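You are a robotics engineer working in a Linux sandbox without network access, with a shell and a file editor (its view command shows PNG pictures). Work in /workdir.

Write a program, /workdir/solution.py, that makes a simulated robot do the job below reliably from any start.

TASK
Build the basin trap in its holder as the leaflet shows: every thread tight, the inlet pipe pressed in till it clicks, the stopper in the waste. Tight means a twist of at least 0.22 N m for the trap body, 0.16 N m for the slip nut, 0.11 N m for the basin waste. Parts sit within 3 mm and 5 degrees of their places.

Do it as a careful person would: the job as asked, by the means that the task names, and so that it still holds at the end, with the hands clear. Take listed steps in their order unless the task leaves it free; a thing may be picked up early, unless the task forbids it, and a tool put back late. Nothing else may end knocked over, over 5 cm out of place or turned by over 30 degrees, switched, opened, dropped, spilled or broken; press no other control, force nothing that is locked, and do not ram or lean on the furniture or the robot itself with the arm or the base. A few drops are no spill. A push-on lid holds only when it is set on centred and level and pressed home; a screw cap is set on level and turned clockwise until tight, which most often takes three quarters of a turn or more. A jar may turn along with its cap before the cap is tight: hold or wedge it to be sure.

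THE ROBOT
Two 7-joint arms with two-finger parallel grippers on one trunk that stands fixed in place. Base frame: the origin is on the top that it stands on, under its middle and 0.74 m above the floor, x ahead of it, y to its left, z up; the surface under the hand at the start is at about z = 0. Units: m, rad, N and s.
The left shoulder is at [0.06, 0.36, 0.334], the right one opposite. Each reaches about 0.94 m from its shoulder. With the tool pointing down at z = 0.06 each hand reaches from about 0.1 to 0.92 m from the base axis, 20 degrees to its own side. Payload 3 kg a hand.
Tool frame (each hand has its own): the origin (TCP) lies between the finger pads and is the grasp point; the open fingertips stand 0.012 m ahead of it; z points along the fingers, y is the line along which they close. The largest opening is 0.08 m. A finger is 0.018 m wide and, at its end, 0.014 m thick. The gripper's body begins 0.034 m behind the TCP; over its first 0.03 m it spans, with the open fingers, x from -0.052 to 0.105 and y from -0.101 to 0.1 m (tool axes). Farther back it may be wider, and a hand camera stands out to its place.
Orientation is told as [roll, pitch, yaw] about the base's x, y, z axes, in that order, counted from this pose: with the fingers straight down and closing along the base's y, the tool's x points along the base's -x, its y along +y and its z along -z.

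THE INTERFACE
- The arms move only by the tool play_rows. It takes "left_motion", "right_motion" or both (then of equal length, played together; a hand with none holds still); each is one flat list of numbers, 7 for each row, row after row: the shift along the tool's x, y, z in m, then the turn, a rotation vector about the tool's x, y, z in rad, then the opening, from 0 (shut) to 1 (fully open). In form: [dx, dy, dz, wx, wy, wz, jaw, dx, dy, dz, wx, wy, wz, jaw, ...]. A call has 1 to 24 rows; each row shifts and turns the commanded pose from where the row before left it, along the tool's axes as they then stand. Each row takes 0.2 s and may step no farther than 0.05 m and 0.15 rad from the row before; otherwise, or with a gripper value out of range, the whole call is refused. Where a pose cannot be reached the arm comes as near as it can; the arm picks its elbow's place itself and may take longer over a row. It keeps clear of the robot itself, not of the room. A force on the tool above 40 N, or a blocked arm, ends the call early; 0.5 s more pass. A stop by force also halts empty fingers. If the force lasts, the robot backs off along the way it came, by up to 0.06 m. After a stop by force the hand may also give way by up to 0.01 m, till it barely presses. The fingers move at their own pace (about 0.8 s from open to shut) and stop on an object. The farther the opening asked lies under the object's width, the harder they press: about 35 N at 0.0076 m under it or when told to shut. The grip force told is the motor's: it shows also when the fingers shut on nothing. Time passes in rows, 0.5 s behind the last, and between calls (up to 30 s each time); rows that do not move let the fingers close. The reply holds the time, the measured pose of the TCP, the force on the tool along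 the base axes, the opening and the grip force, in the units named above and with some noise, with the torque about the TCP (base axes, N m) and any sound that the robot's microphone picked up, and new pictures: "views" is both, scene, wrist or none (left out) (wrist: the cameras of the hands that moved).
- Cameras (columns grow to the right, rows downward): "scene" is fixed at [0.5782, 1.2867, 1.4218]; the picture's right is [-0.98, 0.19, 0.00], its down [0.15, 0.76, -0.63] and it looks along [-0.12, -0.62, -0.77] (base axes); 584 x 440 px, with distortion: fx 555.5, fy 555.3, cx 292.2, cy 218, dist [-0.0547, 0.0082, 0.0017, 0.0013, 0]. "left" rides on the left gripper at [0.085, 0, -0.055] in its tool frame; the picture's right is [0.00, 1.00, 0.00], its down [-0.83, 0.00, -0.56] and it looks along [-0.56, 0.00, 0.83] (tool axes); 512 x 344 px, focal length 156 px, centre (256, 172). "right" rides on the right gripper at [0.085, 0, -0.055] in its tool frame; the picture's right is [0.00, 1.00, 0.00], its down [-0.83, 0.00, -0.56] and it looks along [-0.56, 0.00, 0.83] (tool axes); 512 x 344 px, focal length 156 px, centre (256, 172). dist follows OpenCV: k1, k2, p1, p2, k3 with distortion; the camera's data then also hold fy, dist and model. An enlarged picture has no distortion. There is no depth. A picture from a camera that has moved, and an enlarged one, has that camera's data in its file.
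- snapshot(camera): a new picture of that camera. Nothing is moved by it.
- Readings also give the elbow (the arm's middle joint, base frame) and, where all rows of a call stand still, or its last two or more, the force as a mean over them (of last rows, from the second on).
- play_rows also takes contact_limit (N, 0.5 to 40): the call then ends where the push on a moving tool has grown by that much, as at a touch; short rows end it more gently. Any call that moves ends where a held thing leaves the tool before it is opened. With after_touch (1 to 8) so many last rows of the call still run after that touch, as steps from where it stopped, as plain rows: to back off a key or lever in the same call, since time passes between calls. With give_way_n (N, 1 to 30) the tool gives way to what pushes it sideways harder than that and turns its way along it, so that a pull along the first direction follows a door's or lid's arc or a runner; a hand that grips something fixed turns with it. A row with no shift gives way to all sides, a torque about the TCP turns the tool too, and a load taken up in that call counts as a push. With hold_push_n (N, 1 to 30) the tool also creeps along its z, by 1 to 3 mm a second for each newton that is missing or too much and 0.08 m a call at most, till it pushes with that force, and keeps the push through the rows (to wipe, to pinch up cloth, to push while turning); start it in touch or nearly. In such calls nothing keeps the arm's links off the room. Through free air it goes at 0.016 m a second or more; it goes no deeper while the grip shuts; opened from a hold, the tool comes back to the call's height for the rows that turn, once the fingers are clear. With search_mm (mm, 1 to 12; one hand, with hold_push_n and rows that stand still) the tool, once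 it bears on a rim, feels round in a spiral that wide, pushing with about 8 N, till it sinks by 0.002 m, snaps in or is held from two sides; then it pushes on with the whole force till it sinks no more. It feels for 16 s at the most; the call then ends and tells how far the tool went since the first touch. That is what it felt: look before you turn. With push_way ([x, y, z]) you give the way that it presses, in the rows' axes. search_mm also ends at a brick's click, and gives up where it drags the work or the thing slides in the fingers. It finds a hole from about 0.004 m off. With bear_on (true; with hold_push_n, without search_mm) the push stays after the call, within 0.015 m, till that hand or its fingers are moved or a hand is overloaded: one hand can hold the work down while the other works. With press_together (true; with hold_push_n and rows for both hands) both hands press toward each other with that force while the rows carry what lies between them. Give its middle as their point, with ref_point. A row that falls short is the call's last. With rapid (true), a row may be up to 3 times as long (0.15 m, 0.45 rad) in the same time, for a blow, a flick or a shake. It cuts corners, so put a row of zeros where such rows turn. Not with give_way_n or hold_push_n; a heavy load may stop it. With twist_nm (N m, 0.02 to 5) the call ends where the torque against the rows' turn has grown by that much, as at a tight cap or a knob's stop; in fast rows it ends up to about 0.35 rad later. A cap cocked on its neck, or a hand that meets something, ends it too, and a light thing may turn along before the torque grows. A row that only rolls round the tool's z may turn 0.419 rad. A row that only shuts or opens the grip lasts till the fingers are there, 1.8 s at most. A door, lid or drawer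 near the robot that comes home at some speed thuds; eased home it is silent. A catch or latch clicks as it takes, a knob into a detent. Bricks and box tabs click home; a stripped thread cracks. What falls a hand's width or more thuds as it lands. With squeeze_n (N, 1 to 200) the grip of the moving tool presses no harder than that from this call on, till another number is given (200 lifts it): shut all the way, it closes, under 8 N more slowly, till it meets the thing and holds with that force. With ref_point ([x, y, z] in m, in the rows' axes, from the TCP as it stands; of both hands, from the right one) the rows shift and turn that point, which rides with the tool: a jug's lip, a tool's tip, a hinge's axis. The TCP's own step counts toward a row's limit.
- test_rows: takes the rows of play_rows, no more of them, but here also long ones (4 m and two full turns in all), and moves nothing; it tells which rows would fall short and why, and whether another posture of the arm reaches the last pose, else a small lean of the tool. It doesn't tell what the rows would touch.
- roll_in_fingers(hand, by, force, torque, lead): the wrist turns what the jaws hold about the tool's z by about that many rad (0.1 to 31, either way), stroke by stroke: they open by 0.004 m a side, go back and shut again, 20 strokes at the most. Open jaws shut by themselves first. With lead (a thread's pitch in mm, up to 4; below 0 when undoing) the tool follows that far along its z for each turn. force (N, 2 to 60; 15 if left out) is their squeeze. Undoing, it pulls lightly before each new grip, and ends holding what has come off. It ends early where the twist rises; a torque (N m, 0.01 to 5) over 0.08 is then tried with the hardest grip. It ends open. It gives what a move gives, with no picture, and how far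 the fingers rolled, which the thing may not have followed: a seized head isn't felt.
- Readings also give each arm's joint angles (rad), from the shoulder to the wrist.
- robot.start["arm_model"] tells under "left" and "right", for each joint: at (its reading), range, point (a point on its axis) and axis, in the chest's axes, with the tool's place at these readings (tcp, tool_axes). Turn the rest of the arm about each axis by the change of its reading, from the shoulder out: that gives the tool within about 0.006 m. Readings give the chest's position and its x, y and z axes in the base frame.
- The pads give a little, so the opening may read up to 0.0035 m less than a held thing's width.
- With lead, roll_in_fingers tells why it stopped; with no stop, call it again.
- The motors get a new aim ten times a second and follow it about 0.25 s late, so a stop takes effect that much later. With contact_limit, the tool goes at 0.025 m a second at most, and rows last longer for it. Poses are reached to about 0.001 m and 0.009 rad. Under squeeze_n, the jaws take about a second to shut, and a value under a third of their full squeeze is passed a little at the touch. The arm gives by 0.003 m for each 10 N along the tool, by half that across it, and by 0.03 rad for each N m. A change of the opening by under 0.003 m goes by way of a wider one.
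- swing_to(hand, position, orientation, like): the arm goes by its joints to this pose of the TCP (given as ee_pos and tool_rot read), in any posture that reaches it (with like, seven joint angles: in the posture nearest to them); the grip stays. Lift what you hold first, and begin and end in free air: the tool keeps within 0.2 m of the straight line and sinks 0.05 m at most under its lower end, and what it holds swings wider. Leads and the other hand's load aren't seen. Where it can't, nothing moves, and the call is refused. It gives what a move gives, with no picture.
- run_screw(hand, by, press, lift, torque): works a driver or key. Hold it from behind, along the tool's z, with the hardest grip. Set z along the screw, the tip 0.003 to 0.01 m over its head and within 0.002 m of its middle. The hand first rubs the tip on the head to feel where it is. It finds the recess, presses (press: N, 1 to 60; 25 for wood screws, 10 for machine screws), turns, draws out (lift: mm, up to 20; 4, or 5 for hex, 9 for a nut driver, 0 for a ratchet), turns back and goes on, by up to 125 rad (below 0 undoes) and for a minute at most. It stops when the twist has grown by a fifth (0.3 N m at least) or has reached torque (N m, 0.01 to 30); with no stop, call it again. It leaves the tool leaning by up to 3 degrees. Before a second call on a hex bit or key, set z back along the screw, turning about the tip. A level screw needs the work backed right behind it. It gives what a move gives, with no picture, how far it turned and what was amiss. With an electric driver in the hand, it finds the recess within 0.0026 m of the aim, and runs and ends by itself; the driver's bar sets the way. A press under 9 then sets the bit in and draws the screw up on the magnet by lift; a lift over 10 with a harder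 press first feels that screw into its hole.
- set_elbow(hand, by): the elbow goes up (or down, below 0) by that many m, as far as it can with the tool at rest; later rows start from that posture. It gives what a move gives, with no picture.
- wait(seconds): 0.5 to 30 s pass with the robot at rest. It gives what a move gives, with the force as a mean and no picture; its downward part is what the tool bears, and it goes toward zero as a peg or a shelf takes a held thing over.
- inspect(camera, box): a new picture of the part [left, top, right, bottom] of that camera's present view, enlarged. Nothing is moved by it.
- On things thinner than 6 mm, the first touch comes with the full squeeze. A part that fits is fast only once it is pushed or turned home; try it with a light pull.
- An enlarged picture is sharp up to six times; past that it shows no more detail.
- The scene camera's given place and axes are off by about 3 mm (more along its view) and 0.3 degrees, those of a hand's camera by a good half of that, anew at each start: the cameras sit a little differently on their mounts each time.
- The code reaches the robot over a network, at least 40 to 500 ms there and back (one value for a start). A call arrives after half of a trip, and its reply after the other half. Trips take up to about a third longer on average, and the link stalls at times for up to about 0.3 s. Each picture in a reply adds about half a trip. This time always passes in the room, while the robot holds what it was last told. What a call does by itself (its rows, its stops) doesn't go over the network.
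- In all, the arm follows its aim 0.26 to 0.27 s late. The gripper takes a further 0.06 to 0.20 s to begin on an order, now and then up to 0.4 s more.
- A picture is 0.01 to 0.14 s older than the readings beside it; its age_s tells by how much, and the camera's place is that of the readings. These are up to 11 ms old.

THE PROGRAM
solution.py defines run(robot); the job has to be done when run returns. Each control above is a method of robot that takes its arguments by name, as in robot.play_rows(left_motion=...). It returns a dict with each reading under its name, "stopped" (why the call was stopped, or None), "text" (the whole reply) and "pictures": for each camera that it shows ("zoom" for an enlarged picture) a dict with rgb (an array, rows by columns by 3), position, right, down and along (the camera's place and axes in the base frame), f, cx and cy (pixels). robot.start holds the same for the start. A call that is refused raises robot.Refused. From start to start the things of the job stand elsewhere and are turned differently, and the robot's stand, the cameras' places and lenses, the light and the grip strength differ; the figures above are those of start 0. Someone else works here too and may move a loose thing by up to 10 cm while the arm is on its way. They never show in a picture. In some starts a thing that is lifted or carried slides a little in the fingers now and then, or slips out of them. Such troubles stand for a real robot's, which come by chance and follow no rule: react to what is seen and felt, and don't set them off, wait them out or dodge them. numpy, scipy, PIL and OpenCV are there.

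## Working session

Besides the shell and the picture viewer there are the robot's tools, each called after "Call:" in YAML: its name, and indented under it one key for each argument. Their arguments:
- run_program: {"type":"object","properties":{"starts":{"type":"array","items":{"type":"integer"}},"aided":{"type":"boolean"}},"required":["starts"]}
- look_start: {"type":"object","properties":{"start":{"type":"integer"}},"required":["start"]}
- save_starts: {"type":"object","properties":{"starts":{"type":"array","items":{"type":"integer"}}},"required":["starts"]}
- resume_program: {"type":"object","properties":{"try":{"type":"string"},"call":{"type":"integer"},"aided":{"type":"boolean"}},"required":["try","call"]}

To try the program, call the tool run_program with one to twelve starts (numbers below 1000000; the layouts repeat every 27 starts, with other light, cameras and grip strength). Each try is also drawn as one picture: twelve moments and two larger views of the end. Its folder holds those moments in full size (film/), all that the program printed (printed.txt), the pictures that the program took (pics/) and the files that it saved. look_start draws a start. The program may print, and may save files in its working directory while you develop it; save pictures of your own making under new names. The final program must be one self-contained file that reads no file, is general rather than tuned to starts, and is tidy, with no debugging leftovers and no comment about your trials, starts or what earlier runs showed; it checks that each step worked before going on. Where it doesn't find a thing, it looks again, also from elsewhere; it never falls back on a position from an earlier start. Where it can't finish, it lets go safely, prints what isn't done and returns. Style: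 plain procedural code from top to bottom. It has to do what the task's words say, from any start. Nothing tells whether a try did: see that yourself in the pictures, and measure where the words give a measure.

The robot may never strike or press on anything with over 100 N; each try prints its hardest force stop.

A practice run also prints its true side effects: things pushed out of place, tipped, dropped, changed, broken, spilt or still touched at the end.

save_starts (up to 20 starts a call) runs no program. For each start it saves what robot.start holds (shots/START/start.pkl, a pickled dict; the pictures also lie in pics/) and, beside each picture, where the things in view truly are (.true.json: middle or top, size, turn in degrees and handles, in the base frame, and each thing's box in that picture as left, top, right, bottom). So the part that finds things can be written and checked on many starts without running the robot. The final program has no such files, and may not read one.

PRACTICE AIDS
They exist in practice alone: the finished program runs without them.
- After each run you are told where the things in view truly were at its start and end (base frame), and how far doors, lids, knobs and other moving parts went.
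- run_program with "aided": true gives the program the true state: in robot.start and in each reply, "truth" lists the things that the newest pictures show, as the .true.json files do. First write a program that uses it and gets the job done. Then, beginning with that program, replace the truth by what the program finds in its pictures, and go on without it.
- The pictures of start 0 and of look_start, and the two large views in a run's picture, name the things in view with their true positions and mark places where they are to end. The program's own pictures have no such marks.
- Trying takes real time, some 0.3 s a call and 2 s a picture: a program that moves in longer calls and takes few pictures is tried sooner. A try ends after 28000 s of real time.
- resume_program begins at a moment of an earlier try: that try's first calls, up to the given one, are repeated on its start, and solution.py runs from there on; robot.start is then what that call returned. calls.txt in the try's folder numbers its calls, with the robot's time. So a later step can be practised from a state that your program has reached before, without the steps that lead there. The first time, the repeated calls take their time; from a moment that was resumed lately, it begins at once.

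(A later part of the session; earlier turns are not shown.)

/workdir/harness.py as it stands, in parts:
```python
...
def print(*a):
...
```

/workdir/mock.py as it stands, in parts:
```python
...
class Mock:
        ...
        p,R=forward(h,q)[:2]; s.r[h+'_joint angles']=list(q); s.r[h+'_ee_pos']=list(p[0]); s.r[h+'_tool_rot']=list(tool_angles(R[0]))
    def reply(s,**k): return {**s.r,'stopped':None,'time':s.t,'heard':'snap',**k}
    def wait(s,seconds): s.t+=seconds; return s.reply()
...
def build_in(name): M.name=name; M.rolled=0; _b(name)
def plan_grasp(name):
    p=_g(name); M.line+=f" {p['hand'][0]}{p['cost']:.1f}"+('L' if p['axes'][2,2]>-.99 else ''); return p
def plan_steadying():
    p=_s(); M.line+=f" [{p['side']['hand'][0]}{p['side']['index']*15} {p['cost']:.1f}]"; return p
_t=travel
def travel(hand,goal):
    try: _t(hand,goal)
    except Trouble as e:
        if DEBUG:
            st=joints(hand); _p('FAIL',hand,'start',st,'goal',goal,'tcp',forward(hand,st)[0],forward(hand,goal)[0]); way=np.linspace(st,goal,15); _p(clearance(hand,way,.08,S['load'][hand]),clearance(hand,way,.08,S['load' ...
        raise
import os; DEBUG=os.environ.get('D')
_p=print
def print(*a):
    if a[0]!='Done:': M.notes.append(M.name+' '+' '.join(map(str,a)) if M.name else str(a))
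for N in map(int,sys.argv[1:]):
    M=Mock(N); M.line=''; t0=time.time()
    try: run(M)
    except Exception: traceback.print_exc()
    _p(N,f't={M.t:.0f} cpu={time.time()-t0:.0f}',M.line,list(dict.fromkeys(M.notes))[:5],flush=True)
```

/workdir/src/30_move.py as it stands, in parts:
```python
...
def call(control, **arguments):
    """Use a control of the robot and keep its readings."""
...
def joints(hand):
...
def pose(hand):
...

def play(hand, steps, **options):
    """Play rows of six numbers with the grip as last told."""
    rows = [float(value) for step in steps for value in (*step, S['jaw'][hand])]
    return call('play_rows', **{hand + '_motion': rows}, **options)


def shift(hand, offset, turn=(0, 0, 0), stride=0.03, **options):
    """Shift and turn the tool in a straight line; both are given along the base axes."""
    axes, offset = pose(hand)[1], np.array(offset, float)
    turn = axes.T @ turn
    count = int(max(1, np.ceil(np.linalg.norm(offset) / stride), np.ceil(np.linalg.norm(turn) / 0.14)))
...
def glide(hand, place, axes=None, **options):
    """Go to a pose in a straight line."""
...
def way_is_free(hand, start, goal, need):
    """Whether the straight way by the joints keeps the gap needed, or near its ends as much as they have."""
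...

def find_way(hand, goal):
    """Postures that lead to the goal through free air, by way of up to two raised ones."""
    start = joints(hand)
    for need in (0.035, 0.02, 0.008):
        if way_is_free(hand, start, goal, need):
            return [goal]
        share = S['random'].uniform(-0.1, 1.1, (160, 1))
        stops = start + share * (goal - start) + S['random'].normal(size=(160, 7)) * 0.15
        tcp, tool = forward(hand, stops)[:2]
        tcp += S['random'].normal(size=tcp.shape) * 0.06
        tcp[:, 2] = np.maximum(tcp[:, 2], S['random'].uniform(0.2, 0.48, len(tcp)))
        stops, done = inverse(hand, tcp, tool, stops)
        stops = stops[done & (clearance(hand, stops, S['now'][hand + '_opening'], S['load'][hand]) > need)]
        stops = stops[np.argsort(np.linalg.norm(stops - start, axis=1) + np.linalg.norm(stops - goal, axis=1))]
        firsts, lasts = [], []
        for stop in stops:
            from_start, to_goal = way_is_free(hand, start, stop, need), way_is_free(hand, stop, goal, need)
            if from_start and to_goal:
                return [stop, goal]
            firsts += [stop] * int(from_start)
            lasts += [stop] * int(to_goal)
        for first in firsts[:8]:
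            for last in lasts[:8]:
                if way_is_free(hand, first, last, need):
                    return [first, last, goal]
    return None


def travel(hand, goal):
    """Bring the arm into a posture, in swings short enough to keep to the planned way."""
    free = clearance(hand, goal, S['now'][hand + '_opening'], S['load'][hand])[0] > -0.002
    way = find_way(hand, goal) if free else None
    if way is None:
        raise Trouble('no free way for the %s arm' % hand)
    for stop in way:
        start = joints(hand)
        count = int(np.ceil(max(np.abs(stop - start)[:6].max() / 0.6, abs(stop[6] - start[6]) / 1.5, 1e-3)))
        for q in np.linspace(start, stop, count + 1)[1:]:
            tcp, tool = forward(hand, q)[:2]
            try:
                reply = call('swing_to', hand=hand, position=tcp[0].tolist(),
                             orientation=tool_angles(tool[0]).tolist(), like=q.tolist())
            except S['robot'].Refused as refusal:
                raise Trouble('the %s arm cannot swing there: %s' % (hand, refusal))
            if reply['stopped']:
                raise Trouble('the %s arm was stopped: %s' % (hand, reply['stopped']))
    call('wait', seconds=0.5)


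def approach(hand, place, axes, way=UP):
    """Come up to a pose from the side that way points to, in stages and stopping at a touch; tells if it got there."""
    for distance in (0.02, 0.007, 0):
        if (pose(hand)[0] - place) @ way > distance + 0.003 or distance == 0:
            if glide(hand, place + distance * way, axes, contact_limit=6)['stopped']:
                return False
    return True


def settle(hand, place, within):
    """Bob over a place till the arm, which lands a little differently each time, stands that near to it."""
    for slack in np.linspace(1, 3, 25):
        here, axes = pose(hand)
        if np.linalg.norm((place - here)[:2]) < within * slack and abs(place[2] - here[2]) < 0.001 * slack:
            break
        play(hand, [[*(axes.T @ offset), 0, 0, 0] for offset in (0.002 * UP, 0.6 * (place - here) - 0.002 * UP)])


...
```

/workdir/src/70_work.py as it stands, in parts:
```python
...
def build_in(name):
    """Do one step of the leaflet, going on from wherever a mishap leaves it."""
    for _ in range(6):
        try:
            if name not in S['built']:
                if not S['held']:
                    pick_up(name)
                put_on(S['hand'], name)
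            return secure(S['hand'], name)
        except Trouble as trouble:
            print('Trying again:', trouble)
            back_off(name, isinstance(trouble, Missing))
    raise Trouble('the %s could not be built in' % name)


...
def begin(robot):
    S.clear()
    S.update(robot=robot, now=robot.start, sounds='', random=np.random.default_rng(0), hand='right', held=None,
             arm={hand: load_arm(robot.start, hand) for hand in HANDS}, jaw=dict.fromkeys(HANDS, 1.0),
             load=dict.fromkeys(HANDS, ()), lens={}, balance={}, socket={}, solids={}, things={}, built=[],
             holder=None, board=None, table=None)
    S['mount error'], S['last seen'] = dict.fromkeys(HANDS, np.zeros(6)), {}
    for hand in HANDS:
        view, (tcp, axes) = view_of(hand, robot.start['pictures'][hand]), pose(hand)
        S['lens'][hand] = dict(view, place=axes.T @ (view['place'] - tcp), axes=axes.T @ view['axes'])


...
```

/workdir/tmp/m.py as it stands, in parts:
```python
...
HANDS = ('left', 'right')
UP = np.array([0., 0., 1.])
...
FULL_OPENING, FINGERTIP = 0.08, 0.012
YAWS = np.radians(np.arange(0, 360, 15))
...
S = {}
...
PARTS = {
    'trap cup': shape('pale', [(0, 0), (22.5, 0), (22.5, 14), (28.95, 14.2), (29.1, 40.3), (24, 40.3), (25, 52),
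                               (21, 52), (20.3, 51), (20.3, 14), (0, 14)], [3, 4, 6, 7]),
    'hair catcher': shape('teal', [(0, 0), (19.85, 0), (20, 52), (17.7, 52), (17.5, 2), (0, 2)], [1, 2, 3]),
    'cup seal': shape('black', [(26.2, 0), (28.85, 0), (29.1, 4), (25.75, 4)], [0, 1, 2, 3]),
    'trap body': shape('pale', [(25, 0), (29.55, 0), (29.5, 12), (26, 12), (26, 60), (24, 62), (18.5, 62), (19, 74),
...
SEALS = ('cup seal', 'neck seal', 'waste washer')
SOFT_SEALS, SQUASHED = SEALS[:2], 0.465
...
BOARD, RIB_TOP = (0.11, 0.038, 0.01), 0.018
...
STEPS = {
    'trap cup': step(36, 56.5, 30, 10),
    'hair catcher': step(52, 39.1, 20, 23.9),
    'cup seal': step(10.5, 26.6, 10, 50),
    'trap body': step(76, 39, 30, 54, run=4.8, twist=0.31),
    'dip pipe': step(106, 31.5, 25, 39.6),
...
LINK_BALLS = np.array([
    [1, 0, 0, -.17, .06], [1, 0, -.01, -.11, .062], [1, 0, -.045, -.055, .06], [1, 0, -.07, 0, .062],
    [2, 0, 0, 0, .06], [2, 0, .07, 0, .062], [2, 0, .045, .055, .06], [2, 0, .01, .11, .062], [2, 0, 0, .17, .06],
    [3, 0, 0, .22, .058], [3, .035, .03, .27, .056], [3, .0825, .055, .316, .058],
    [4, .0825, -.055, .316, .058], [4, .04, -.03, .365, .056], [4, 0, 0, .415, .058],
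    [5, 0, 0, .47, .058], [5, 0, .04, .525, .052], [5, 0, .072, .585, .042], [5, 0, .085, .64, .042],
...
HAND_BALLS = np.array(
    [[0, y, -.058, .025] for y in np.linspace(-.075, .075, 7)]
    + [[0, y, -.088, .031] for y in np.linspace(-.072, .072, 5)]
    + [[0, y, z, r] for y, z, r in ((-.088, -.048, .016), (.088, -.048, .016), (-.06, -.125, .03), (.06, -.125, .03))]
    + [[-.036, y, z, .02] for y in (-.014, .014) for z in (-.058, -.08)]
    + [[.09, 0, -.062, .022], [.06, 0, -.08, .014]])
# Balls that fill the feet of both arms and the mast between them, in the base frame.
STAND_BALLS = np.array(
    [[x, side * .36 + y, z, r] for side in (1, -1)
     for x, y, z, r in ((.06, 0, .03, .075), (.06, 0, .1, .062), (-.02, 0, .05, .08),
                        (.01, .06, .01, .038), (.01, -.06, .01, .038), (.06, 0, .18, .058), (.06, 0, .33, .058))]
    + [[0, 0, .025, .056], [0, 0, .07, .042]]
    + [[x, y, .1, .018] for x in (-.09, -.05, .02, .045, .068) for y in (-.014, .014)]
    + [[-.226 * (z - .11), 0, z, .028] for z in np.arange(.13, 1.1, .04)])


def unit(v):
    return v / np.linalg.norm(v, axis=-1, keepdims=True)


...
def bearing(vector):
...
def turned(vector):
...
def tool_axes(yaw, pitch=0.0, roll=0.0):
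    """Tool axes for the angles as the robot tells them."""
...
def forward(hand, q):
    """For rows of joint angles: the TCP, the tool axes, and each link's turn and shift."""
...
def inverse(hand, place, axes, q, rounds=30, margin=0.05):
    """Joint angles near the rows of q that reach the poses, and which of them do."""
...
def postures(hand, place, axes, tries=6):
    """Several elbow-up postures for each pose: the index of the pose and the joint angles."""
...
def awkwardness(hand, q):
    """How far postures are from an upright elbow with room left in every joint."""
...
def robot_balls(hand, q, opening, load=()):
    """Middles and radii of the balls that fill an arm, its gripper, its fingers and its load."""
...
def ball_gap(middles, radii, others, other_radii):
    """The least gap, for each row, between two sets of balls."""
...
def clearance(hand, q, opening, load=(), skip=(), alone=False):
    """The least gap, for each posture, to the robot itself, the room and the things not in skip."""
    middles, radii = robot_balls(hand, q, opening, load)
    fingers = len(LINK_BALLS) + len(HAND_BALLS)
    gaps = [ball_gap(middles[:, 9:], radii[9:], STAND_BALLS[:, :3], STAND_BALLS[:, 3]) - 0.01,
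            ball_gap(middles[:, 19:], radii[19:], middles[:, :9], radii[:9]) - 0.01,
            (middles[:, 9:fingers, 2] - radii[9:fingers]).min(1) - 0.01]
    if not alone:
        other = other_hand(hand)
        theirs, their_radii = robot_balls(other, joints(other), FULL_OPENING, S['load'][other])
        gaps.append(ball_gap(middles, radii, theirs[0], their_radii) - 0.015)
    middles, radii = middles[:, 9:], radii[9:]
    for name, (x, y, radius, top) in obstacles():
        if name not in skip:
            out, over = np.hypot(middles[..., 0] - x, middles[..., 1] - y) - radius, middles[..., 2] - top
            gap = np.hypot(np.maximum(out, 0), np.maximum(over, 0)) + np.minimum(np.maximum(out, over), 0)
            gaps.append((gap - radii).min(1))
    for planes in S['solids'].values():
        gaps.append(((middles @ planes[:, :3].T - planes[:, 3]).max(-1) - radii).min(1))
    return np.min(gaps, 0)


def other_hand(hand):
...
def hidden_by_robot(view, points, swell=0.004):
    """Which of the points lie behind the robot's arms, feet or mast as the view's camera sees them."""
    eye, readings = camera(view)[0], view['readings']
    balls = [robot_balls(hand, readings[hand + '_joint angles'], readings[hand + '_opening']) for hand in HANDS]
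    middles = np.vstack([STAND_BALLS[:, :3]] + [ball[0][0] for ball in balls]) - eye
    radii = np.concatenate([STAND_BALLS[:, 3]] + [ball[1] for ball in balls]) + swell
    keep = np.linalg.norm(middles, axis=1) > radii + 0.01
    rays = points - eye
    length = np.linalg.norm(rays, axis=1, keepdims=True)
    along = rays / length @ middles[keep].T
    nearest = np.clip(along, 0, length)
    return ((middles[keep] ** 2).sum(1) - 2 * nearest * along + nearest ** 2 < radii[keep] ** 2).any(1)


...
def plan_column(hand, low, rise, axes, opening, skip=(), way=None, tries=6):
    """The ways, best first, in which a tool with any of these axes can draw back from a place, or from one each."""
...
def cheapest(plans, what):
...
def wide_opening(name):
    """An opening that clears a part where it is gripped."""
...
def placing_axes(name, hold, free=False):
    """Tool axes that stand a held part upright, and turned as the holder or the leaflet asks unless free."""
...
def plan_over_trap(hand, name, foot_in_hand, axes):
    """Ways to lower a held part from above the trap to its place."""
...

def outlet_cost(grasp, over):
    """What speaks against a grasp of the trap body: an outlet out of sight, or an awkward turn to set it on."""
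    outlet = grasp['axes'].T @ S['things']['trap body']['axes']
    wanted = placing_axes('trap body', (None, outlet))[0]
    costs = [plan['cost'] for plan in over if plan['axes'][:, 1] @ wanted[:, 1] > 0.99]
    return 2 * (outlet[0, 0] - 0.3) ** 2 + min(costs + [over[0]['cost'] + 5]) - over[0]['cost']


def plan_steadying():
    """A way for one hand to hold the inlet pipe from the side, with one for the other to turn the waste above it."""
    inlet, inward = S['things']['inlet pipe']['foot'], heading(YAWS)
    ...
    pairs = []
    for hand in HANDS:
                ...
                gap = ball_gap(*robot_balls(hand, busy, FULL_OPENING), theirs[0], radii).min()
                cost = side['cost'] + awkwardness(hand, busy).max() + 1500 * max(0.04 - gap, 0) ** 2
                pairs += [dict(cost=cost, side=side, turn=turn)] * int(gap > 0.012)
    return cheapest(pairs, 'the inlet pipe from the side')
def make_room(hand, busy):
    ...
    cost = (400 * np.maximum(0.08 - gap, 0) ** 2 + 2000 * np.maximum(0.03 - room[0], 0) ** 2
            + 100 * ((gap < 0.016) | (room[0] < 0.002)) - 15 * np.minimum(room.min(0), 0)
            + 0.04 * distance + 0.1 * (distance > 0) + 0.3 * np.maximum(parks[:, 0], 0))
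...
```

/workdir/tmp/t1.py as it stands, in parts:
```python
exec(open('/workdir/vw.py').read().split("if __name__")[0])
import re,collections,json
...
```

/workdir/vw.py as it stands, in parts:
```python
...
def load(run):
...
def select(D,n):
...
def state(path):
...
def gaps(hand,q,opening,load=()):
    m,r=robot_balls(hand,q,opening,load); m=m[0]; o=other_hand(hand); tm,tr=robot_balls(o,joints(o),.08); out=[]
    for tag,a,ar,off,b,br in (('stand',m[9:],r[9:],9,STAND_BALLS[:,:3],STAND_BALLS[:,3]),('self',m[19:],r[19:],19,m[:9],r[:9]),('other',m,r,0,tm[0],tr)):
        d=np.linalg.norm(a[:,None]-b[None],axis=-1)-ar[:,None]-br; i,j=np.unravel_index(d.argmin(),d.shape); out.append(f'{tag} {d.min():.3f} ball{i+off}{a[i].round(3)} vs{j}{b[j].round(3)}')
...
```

```bash
cd /workdir && cat > sub.py <<'E'
def sub(f,a,b):
    f='/workdir/src/'+f if '/' not in f else f
    s=open(f).read(); assert s.count(a)==1,(f,a,s.count(a)); open(f,'w').write(s.replace(a,b))
def between(f,a,b,new):
    f='/workdir/src/'+f if '/' not in f else f
    s=open(f).read(); i=s.index(a); j=s.index(b,i) if b else len(s); open(f,'w').write(s[:i]+new+s[j:])
E
python3 - <<'E'
from sub import *
f='20_kin.py'
between(f,"# Balls that fill the feet","\n\ndef unit",'''# Balls that fill the feet of both arms and the mast between them, in the base frame.
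FOOT_BALLS = np.array(
    [[x, side * .36 + y, z, r] for side in (1, -1)
     for x, y, z, r in ((.06, 0, .03, .068), (.06, 0, .1, .062), (-.02, 0, .05, .08), (.01, .06, .01, .03),
                        (.01, -.06, .01, .03), (.06, 0, .18, .06))])
MAST_BALLS = np.array(
    [[0, 0, .025, .056], [0, 0, .07, .042]]
    + [[x, y, .1, .018] for x in (-.09, -.05, .02, .045, .068) for y in (-.014, .014)]
    + [[-.226 * (z - .11), 0, z, .028] for z in np.arange(.13, 1.1, .04)])
SHOULDER_BALLS = np.array([[.06, side * .36, .33, .058] for side in (1, -1)])
# How near the robot's own control lets an arm come to the feet and to the other arm.
FOOT_GAP, ARM_GAP = 0.048, 0.024
''')
sub(f,'''    gaps = [ball_gap(middles[:, 9:], radii[9:], STAND_BALLS[:, :3], STAND_BALLS[:, 3]) - 0.01,
            ball_gap(middles[:, 19:], radii[19:], middles[:, :9], radii[:9]) - 0.01,
            (middles[:, 9:fingers, 2] - radii[9:fingers]).min(1) - 0.01]
    if not alone:
        other = other_hand(hand)
        theirs, their_radii = robot_balls(other, joints(other), FULL_OPENING, S['load'][other])
        gaps.append(ball_gap(middles, radii, theirs[0], their_radii) - 0.015)
''','''    gaps = [3 * (ball_gap(middles[:, 9:], radii[9:], FOOT_BALLS[:, :3], FOOT_BALLS[:, 3]) - FOOT_GAP),
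            ball_gap(middles[:, 9:], radii[9:], MAST_BALLS[:, :3], MAST_BALLS[:, 3]) - 0.005,
            ball_gap(middles[:, 19:], radii[19:], middles[:, :9], radii[:9]) - 0.01,
            (middles[:, 9:fingers, 2] - radii[9:fingers]).min(1) - 0.01]
    other = other_hand(hand)
    theirs, their_radii = robot_balls(other, joints(other), FULL_OPENING, S['load'][other])
    if alone:
        theirs, their_radii = SHOULDER_BALLS[None, [HANDS.index(other)], :3], SHOULDER_BALLS[:1, 3]
    gaps.append(2 * (ball_gap(middles, radii, theirs[0], their_radii) - ARM_GAP))
    for barred in S['barred']:
        gaps.append(3 * (np.abs(middles[:, len(LINK_BALLS):fingers] - barred).max((1, 2)) - 0.02))
''')
sub('40_see.py','''    middles = np.vstack([STAND_BALLS[:, :3]] + [ball[0][0] for ball in balls]) - eye
    radii = np.concatenate([STAND_BALLS[:, 3]] + [ball[1] for ball in balls]) + swell
''','''    stand = np.vstack([FOOT_BALLS + [0, 0, 0, 0.004], MAST_BALLS])
    middles = np.vstack([stand[:, :3]] + [ball[0][0] for ball in balls]) - eye
    radii = np.concatenate([stand[:, 3]] + [ball[1] for ball in balls]) + swell
''')
f='30_move.py'
sub(f,'''def play(hand, steps, **options):
    """Play rows of six numbers with the grip as last told."""
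    rows = [float(value) for step in steps for value in (*step, S['jaw'][hand])]
    return call('play_rows', **{hand + '_motion': rows}, **options)
''','''def play(hand, steps, **options):
    """Play rows of six numbers with the grip as last told."""
    rows = [float(value) for step in steps for value in (*step, S['jaw'][hand])]
    return call('play_rows', **{hand + '_motion': rows}, **options)


def bar(place, axes):
    """Keep the plans of this step away from a pose that the robot would not take."""
    S['barred'].append(place + HAND_BALLS[:, :3] @ axes.T)
''')
between(f,"def find_way","def travel",'''def stops_between(hand, start, goal):
    """Random raised postures near the straight way, and folded ones all round; the shortest detours first."""
    random = S['random']
    near = start + random.uniform(-0.1, 1.1, (150, 1)) * (goal - start) + random.normal(size=(150, 7)) * 0.15
    tcp, tool = forward(hand, near)[:2]
    tcp += random.normal(size=tcp.shape) * 0.06
    tcp[:, 2] = np.maximum(tcp[:, 2], random.uniform(0.2, 0.48, len(tcp)))
    folded = start + random.uniform(-0.2, 1.2, (150, 1)) * (goal - start)
    folded[:, 1:6] = random.uniform([-1.4, -0.5, 1.5, -0.4, -0.4], [0.3, 0.5, 2.8, 0.4, 0.4], (150, 5))
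    folded[:, 5] += np.pi - folded[:, 1] - folded[:, 3]
    limits = S['arm'][hand]['range']
    stops = np.clip(np.vstack([inverse(hand, tcp, tool, near)[0], folded]), limits[:, 0] + 0.1, limits[:, 1] - 0.1)
    return stops[np.argsort(np.linalg.norm(stops - start, axis=1) + np.linalg.norm(stops - goal, axis=1))]


def find_way(hand, goal):
    """Postures that lead to the goal through free air, found by growing ways from both ends till they meet."""
    start = joints(hand)
    for need in (0.035, 0.02, 0.008):
        if way_is_free(hand, start, goal, need):
            return [goal]
        stops, trees = stops_between(hand, start, goal), ([[start]], [[goal]])
        for stop in stops[clearance(hand, stops, S['now'][hand + '_opening'], S['load'][hand]) > need]:
            links = []
            for tree in trees:
                nearest = tree[:1] + sorted(tree[1:], key=lambda way: np.linalg.norm(way[-1] - stop))[:2]
                link = next((way for way in nearest if way_is_free(hand, way[-1], stop, need)), None)
                if link:
                    tree.append(link + [stop])
                    links.append(link)
            if len(links) == 2:
                return links[0][1:] + [stop] + links[1][::-1]
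    return None


''')
sub(f,'''            except S['robot'].Refused as refusal:
''','''            except S['robot'].Refused as refusal:
                bar(tcp[0], tool[0])
''')
between(f,"def approach","def settle",'''def approach(hand, place, axes, way=UP):
    """Come up to a pose from the side that way points to, in stages and stopping at a touch; tells if it got there."""
    for distance in (0.02, 0.007, 0):
        if (pose(hand)[0] - place) @ way > distance + 0.003 or distance == 0:
            reply = glide(hand, place + distance * way, axes, contact_limit=6)
            if 'out of reach' in reply['text'] and np.linalg.norm(pose(hand)[0] - place - distance * way) > 0.003:
                bar(place, axes)
                return False
            if reply['stopped']:
                return False
    return True


''')
f='50_plan.py'
between(f,"def plan_grasp","def outlet_cost",'''def plan_grasp(name):
    """The best hand and way to take a part from where it stands, given that this hand must also set it on."""
    thing, grip = S['things'][name], STEPS[name]['grip']
    on_rib = name in SEALS and thing['foot'][2] > RIB_TOP / 2
    own = [name] + ['outlet'] * (name == 'trap body') + ['board'] * int(on_rib)
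    leans = ((0, 0), (0.3, 2), (-0.3, 2), (0.6, 4), (-0.6, 4))
    choices = [(YAWS, max(grip, FINGERTIP + 0.001), lean, extra + 10 * on_rib) for lean, extra in leans]
    if on_rib:
        aslant = np.array([0, -0.2, 0.2] if name in SOFT_SEALS else [0, -0.3, 0.3, -0.6, 0.6, -0.9, 0.9])
        along_board = S['board'][2] + np.pi / 2 + np.concatenate([aslant, aslant + np.pi])
        choices = [(along_board, grip, lean, extra + 2 * (lean != 0)) for lean, extra in leans] + choices
    plans = []
    for yaws, grip, lean, extra in choices:
        if plans and extra > cheapest(plans, name)['cost']:
            break
        axes, grip = tool_axes(yaws) @ turned([0, lean, 0]), grip + 0.006 * min(abs(lean), 0.4)
        for hand in HANDS:
            grasps = plan_column(hand, thing['foot'] + grip * UP, PARTS[name]['height'] + 0.05 - grip, axes,
                                 wide_opening(name), own)
            hold = -grip * axes[0][2], axes[0].T
            over = plan_over_trap(hand, name, hold[0], placing_axes(name, hold, free=True)) if grasps else []
            for plan in grasps if over else []:
                plan['cost'] += extra + over[0]['cost'] + 0.15 * (hand != S['hand'])
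                plan['cost'] += outlet_cost(plan, over) if name == 'trap body' else 0
                plans.append(dict(plan, grip=grip, busy=np.vstack([plan['track'][::-1], over[0]['track']])))
    return cheapest(plans, 'the ' + name)


''')
sub(f,"cost = side['cost'] + awkwardness(hand, busy).max() + 1500 * max(0.04 - gap, 0) ** 2","cost = side['cost'] + awkwardness(hand, busy).max() + 1500 * max(0.05 - gap, 0) ** 2")
sub(f,"int(gap > 0.012)","int(gap > ARM_GAP)")
sub(f,"(gap < 0.016)","(gap < ARM_GAP + 0.004)")
f='70_work.py'
sub(f,"things={}, built=[],\n             holder=None,","things={}, built=[],\n             barred=[], holder=None,")
sub(f,'''wherever a mishap leaves it."""
''','''wherever a mishap leaves it."""
    S['barred'] = []
''')
sub('/workdir/mock.py',"'heard':'snap',","'heard':'snap','text':'',")
sub('/workdir/mock.py',"('L' if p['axes'][2,2]>-.99 else '')","('L%d'%round(10*np.arccos(-p['axes'][2,2])) if p['axes'][2,2]>-.99 else '')")
s=open('/workdir/vw.py').read().replace("STAND_BALLS","np.vstack([FOOT_BALLS,MAST_BALLS])"); open('/workdir/vw.py','w').write(s)
E
grep -n "STAND_BALLS" src/*.py; cat src/*.py mock.py > tmp/m.py;  (for n in 0 1 6 9; do D=1 timeout 280 python3 tmp/m.py $n; done > tmp/m1.txt 2>&1 &) ; for n in 12 15 17; do D=1 timeout 280 python3 tmp/m.py $n 2>&1 | tail; done; sleep 30; cat tmp/m1.txt
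```

```text
12 t=862 cpu=51  l0.3 r0.2 l2.5 r0.2 l2.5L3 l2.3 r0.2 l0.5 r0.4 r0.2 ['basin waste Trying again: no arm can reach the inlet pipe from the side', 'basin waste Stopped: the basin waste could not be built in. Not done: basin waste, waste stopper.']
15 t=834 cpu=56  r0.0 l0.2 r16.6L6 l0.2 l0.0 r0.2 r0.2 r4.4L3 r0.1 l0.2 ['basin waste Trying again: no arm can reach the inlet pipe from the side', 'basin waste Stopped: the basin waste could not be built in. Not done: basin waste, waste stopper.']
17 t=373 cpu=39  r0.0 l0.5 l3.3 l0.2 l0.2 r2.3 r0.0 ['inlet pipe Trying again: no arm can reach the inlet pipe', 'inlet pipe Stopped: the inlet pipe could not be built in. Not done: inlet pipe, waste washer, basin waste, waste stopper.']
0 t=854 cpu=55  l0.3 l0.2 l2.0 l0.2 r0.2 l2.0 l3.3 r3.1L3 l2.3 l2.9 ['no truth slip nut', 'no truth waste stopper', 'basin waste Trying again: no arm can reach the inlet pipe from the side', 'basin waste Stopped: the basin waste could not be built in. Not done: basin waste, waste stopper.']
1 t=831 cpu=49  l0.3 r1.4 r1.7 r0.5 r0.3 r1.4 r0.0 r0.0 r0.0 l0.9 ['basin waste Trying again: no arm can reach the inlet pipe from the side', 'basin waste Stopped: the basin waste could not be built in. Not done: basin waste, waste stopper.']
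6 t=54 cpu=21  r0.1 ['hair catcher Trying again: no arm can reach the hair catcher', 'hair catcher Stopped: the hair catcher could not be built in. Not done: hair catcher, cup seal, trap body, dip pipe, neck seal, slip nut, inlet pipe, waste washer, basin waste, waste stopper.']
9 t=828 cpu=46  r0.0 l1.0 r2.3 l0.2 l0.0 r1.5 r0.3 r0.0 r0.3 l0.2 ['basin waste Trying again: no arm can reach the inlet pipe from the side', 'basin waste Stopped: the basin waste could not be built in. Not done: basin waste, waste stopper.']
```

```bash
cd /workdir && cat > tmp/t1.py <<'E'
exec(open('/workdir/vw.py').read().split("if __name__")[0])
for path,name,lq in (('034_start6/state_62*','hair catcher',None),('034_start17/state_*build_in_inlet*','inlet pipe',None)):
    state(path); S['barred']=[]; S['now']={'left_joint angles':[-1.5,-.5,0,2.4,0,1.2,-.8],'right_joint angles':[-1.5,-.5,0,2.4,0,1.2,-.8]}
    t=S['things'][name]; print(name,t['foot'],[(k,v['foot'][:2].round(2)) for k,v in S['things'].items() if k not in S['built'] and np.linalg.norm(v['foot']-t['foot'])<.2])
    for hand in HANDS:
      for lean in (0,.3,.45,.6,.8,1.0,-.3,-.45,-.6,-.8,-1):
        ax=tool_axes(YAWS)@turned([0,lean,0]); i,q=postures(hand,t['foot']+(STEPS[name]['grip']+.002)*UP,ax,12)
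        if not len(q): continue
        g=clearance(hand,q,wide_opening(name),skip=[name],alone=True); b=g.argmax()
        m,r=robot_balls(hand,q[b],wide_opening(name)); m=m[0]
        d=np.linalg.norm(m[9:,None]-FOOT_BALLS[:,:3],axis=-1)-r[9:,None]-FOOT_BALLS[:,3]; a=np.unravel_index(d.argmin(),d.shape)
        print(hand,lean,'yaw',i[b]*15,'gap %.3f'%g[b],'foot %.3f'%d.min(),a[0]+9,a[1],'mast %.3f'%ball_gap(m[None,9:],r[9:],MAST_BALLS[:,:3],MAST_BALLS[:,3])[0],'table %.3f'%(m[9:48,2]-r[9:48]).min(),q[b].round(2))
E
python3 tmp/t1.py; cat > tmp/t2.py <<'E'
exec(open('/workdir/vw.py').read().split("if __name__")[0])
for run in ('033_start1','034_start0','034_start12'):
    D=load(run)
    for k,v,st in D['views']:
        r=v['readings']
        if 'basin waste' in st['built'] and min(abs(r[h+'_opening']-.0312) for h in HANDS)<.002:
            select(D,k); h=v['hand']; q=joints(h); p,R=pose(h); q0=inverse(h,np.append(p[:2],.209),R,q)[0][0]
            for s in (-.55,0,.55): print(run,k,h,gaps(h,q0+s*np.eye(7)[6],.08).split('|')[2])
            break
E
python3 tmp/t2.py
```

```text
hair catcher [0.0858 0.2451 0.    ] [('slip nut', array([0.19, 0.18])), ('basin waste', array([0.11, 0.08])), ('hair catcher', array([0.09, 0.25]))]
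left 0.3 yaw 345 gap -0.170 foot -0.009 32 1 mast 0.109 table 0.079 [-0.02  0.45  1.24  2.99  2.35 -0.25 -1.38]
left 0.45 yaw 315 gap -0.139 foot 0.002 46 5 mast 0.108 table 0.071 [ 1.15  0.42 -0.17  2.76 -2.77 -0.43 -3.32]
left 0.6 yaw 165 gap -0.296 foot -0.051 33 1 mast 0.112 table 0.062 [ 0.11 -0.58  2.8   2.99  2.57 -0.16 -3.05]
left 0.8 yaw 315 gap -0.076 foot 0.023 46 5 mast 0.058 table 0.048 [ 2.64  0.47 -1.24  2.99  0.88  1.11 -0.4 ]
left 1.0 yaw 285 gap -0.023 foot 0.040 46 5 mast 0.023 table 0.035 [ 2.08  0.31 -0.63  2.88  0.27  1.05 -0.2 ]
left -0.3 yaw 60 gap -0.133 foot 0.004 39 2 mast 0.072 table 0.065 [-0.54 -0.52  1.9   2.98 -2.21 -0.36 -1.67]
left -0.45 yaw 45 gap -0.170 foot -0.009 39 2 mast 0.051 table 0.049 [-0.26 -0.79  1.91  2.93 -2.14 -0.53 -1.75]
left -0.6 yaw 0 gap -0.295 foot -0.050 39 1 mast 0.109 table 0.032 [ 2.69  0.51  0.01  2.99  2.24 -0.32  0.51]
left -0.8 yaw 105 gap -0.009 foot 0.045 50 0 mast 0.077 table 0.011 [-0.19  0.44  1.21  2.99 -0.63  0.98 -2.67]
left -1 yaw 105 gap -0.020 foot 0.045 50 0 mast 0.042 table -0.010 [ 1.38  0.24 -0.05  2.89  0.04  1.02 -3.15]
right 0 yaw 105 gap -0.141 foot 0.001 42 1 mast 0.051 table 0.086 [ 1.4   0.61  0.12  1.99 -0.13  0.55 -0.22]
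right 0.3 yaw 330 gap -0.111 foot 0.011 32 1 mast 0.068 table 0.079 [1.47 0.59 0.05 2.04 0.6  0.44 1.49]
right 0.45 yaw 330 gap -0.103 foot 0.014 46 5 mast 0.092 table 0.071 [1.36 0.6  0.14 2.04 0.84 0.45 1.24]
right 0.6 yaw 330 gap -0.094 foot 0.017 46 5 mast 0.020 table 0.062 [ 1.98  0.7  -0.57  2.    1.47  0.86  0.87]
right 0.8 yaw 315 gap -0.077 foot 0.022 46 5 mast 0.088 table 0.049 [1.29 0.61 0.18 2.06 1.65 0.52 0.68]
right 1.0 yaw 285 gap -0.023 foot 0.040 46 5 mast 0.047 table 0.026 [ 0.15  1.54  1.12  2.05 -2.81  0.38 -1.91]
right -0.3 yaw 105 gap -0.081 foot 0.021 42 1 mast 0.030 table 0.065 [ 1.3   0.59  0.21  2.18 -0.05  0.1  -0.33]
right -0.45 yaw 105 gap -0.051 foot 0.031 42 1 mast 0.012 table 0.049 [ 1.19  0.63  0.3   2.24 -0.06 -0.12 -0.38]
right -0.6 yaw 105 gap -0.021 foot 0.041 42 1 mast 0.022 table 0.032 [ 1.56  0.72 -0.27  2.11 -1.05 -0.48  0.69]
right -0.8 yaw 90 gap -0.030 foot 0.038 48 4 mast 0.051 table 0.011 [ 0.58  0.9   0.84  2.06 -2.64  0.41  1.98]
right -1 yaw 105 gap -0.020 foot 0.045 50 0 mast 0.047 table -0.010 [ 1.49  0.58  0.    2.13  2.63  0.61 -2.9 ]
inlet pipe [ 0.0531 -0.2308  0.    ] [('inlet pipe', array([ 0.05, -0.23]))]
left 0 yaw 270 gap -0.110 foot 0.011 44 7 mast 0.025 table 0.074 [ 1.44  0.61  0.13  2.04 -0.15  0.5   0.12]
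left 0.3 yaw 45 gap -0.104 foot 0.013 46 8 mast -0.031 table 0.067 [ 2.09  0.67 -0.49  2.07  1.2   0.51  1.43]
left 0.45 yaw 45 gap -0.076 foot 0.023 50 6 mast -0.000 table 0.059 [-1.22 -0.63  2.81  2.08  1.41  0.47  1.17]
left 0.6 yaw 60 gap -0.074 foot 0.023 46 11 mast -0.010 table 0.050 [ 0.95  0.76  0.46  2.26 -0.52 -0.27 -3.47]
left 0.8 yaw 75 gap -0.041 foot 0.034 46 11 mast 0.050 table 0.037 [ 0.41  1.16  0.98  2.06 -2.62  0.35 -1.64]
left 1.0 yaw 60 gap -0.046 foot 0.033 50 6 mast 0.046 table 0.006 [ 0.24  1.51  1.05  1.96 -2.7   0.13 -2.1 ]
left -0.3 yaw 270 gap -0.053 foot 0.030 44 7 mast -0.013 table 0.053 [ 1.51  0.59  0.03  2.22 -0.25  0.03  0.21]
left -0.45 yaw 255 gap -0.033 foot 0.037 44 7 mast 0.032 table 0.037 [-1.44 -0.75  2.78  1.93 -1.69 -0.4   1.44]
left -0.6 yaw 255 gap -0.012 foot 0.044 48 6 mast 0.002 table 0.020 [-0.2  -1.62  1.86  2.22  2.38  1.17 -1.33]
left -0.8 yaw 255 gap -0.012 foot 0.044 48 6 mast 0.016 table -0.001 [ 1.79  0.6  -0.19  2.09  2.56  0.4  -2.66]
left -1 yaw 255 gap -0.032 foot 0.044 48 6 mast 0.016 table -0.022 [ 1.47  0.59  0.07  2.17  2.74  0.62 -3.01]
right 0.3 yaw 45 gap -0.104 foot 0.013 46 8 mast 0.027 table 0.067 [ 0.4   0.57  1.2   2.98  2.05 -0.35 -1.24]
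right 0.45 yaw 15 gap -0.189 foot -0.015 38 7 mast 0.082 table 0.059 [-0.03  0.79  1.26  2.99  1.97 -0.41 -0.98]
right 0.6 yaw 105 gap -0.094 foot 0.017 46 11 mast 0.029 table 0.049 [-0.27  1.21  1.24  2.99 -1.4   1.58  0.78]
right 0.8 yaw 75 gap -0.041 foot 0.034 46 11 mast 0.050 table 0.037 [ 0.69  0.21  0.69  2.99 -0.07  0.79  0.19]
right 1.0 yaw 75 gap -0.013 foot 0.044 50 6 mast 0.012 table 0.023 [ 1.52  0.3  -0.04  2.85  0.18  1.   -0.02]
right -0.3 yaw 315 gap -0.175 foot -0.010 38 8 mast 0.058 table 0.053 [ 2.81  0.58 -1.19  2.97 -2.05 -0.38 -1.83]
right -0.45 yaw 0 gap -0.222 foot -0.026 38 7 mast 0.086 table 0.037 [ 2.62  0.42  0.05  2.99  2.13 -0.26  0.57]
right -0.6 yaw 270 gap -0.041 foot 0.034 50 9 mast 0.046 table 0.020 [-0.4   1.22  1.22  2.99 -1.37  1.53 -2.24]
right -0.8 yaw 255 gap -0.012 foot 0.044 48 6 mast 0.050 table -0.001 [ 2.81 -1.12 -1.99  2.88 -1.11  1.42 -2.19]
right -1 yaw 255 gap -0.032 foot 0.044 48 6 mast 0.004 table -0.022 [ 1.83  0.31 -0.3   2.84  0.29  1.02 -3.25]
033_start1 369 right  other 0.015 ball50[ 0.387 -0.048  0.208] vs44[ 0.381 -0.005  0.195]
033_start1 369 right  other 0.031 ball50[ 0.381 -0.072  0.208] vs48[ 0.381 -0.069  0.155]
033_start1 369 right  other 0.013 ball48[ 0.319 -0.009  0.208] vs42[0.357 0.009 0.195]
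034_start0 393 right  other 0.014 ball48[0.38  0.117 0.208] vs44[0.408 0.151 0.196]
034_start0 393 right  other 0.029 ball48[0.359 0.104 0.208] vs48[0.362 0.105 0.156]
034_start0 393 right  other 0.014 ball50[0.36  0.192 0.208] vs42[0.401 0.178 0.196]
034_start12 355 right  other 0.015 ball48[0.3   0.037 0.208] vs44[0.335 0.063 0.194]
034_start12 355 right  other 0.032 ball50[0.276 0.122 0.208] vs50[0.279 0.124 0.155]
034_start12 355 right  other 0.014 ball50[0.3   0.116 0.208] vs42[0.335 0.091 0.194]
```

```bash
cd /workdir && cat > tmp/t1.py <<'E'
exec(open('/workdir/vw.py').read().split("if __name__")[0])
import re,collections,json
state('034_start6/state_62*'); rows=pickle.load(open('tmp/rows.pkl','rb'))
by=collections.defaultdict(list)
for r in rows:
    if 'body' not in r['why']: continue
    m,rad=robot_balls('right',r['q'],r['jaw']); m=m[0][21:]; rad=rad[21:]
    far=r['end'][1]>.1
    c=[.06,.36] if far else [0,0]
    d=np.linalg.norm(m[:,:2]-c,axis=1)-rad+(m[:,2]>.26)*1; i=d.argmin(); z=m[i,2]; ang=np.degrees(bearing(m[i,:2]-c))
    i+=21; g='link' if i<26 else 'body' if i<33 else 'body2' if i<38 else 'ends' if i<40 else 'top' if i<42 else 'box' if i<46 else 'cam' if i<48 else 'finger'
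    by[(far,g)].append((int(round(d.min()*1000)),int(z*1000),int(ang)))
for k in sorted(by): print(k,' '.join('%d@%d/%d'%x for x in sorted(by[k],key=lambda x:x[1])))
E
python3 tmp/t1.py
```

```text
(np.False_, 'body') 62@68/59 44@68/-76 54@81/25 41@85/0 41@105/-25 48@105/28 33@130/-60 17@160/-54 31@160/-35 5@253/27
(np.False_, 'body2') 43@97/-46 61@100/20 49@100/-32 34@101/21 40@117/5 26@137/-22 58@137/1 42@137/-50 63@137/-17 30@138/49 33@138/11 19@158/30 8@159/-2 40@162/19 8@163/60 54@192/80 50@192/-53 8@213/50
(np.False_, 'box') 32@70/-5 33@87/-12 31@87/-23 27@92/3 42@98/18 46@98/2 90@108/-39 40@116/0 24@129/1 21@129/13 18@129/1 25@129/36 9@184/44 4@184/42
(np.False_, 'cam') 33@74/-5 49@74/24 29@75/37 31@92/-39 25@98/0 11@110/4 11@110/-71 23@111/29 8@115/1 61@127/-19 8@136/-23 40@137/0 40@172/-20 0@211/62
(np.False_, 'ends') 48@55/-3 48@58/-17 58@60/40 40@72/42 56@77/35 33@77/24 65@77/-25 43@91/-12 34@95/1 33@95/-18 37@95/44 36@95/53 32@98/-25 13@117/-30 14@120/14 14@121/-13 56@147/-45 13@150/24 24@168/66 -9@225/-38 -7@251/-58 83@255/-46
(np.False_, 'finger') 22@119/-22 17@169/-31
(np.False_, 'link') 17@218/-73 -2@233/19 19@242/0 29@242/-16 26@246/-3 -3@248/-11 1@249/49 81@249/-28 22@249/-28
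(np.False_, 'top') 34@122/-41 1@169/-48 -4@169/-51 114@184/-21 34@184/48 -11@194/-6 14@200/53 0@224/-3 12@230/49
(np.True_, 'body') 107@81/-37 102@85/-95 119@101/-20 105@105/-94 108@105/-79 107@160/-53 108@191/-76
(np.True_, 'body2') 103@97/-55 100@97/-82 103@100/-53 107@101/-55 98@101/-4 111@107/-33 101@114/-75 100@114/-1 108@114/-52 100@118/1 107@118/-21 106@118/-43 104@118/-50 102@127/-82 104@134/-65 103@134/-22 101@138/0 105@138/-46 101@152/-90 105@163/-26 107@163/3 101@182/-71 104@193/-61 103@193/-87 106@193/-67
(np.True_, 'box') 102@71/-79 101@79/-71 112@81/-42 100@88/-88 105@98/-72 111@110/-8 101@116/-78 103@118/-72 102@141/-82 101@141/-77 101@141/-92 104@143/-65 105@143/-25 74@171/-93 96@171/-59 97@173/-40 109@173/-25 98@173/-59
(np.True_, 'cam') 105@45/-32 100@75/-68 103@75/-45 106@92/-18 106@92/-62 106@92/-50 104@92/-94 102@98/-49 103@98/-22 100@98/-28 103@98/-83 104@111/-34 105@115/-64 100@115/-76 106@147/-47 88@172/-57 63@172/-73 84@205/-63
(np.True_, 'ends') 108@55/-74 107@55/-41 107@55/-101 104@58/-46 105@59/-68 102@59/-53 105@61/-15 102@61/-49 104@72/-83 109@76/-58 103@76/-41 100@78/-78 102@78/-88 104@78/-91 101@78/-69 106@78/-36 105@78/-37 106@92/-79 110@92/-14 102@92/-78 109@92/-61 108@95/-73 106@96/-66 110@96/-56 107@96/-44 102@98/-58 102@98/-67 102@98/-52 105@117/-57 110@120/-27 110@121/4 105@121/-81 105@150/-64 142@150/-90 100@150/-93 100@153/-77
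(np.True_, 'finger') 109@105/-68
(np.True_, 'link') 81@249/-68
(np.True_, 'top') 98@122/-59 112@139/-73
```

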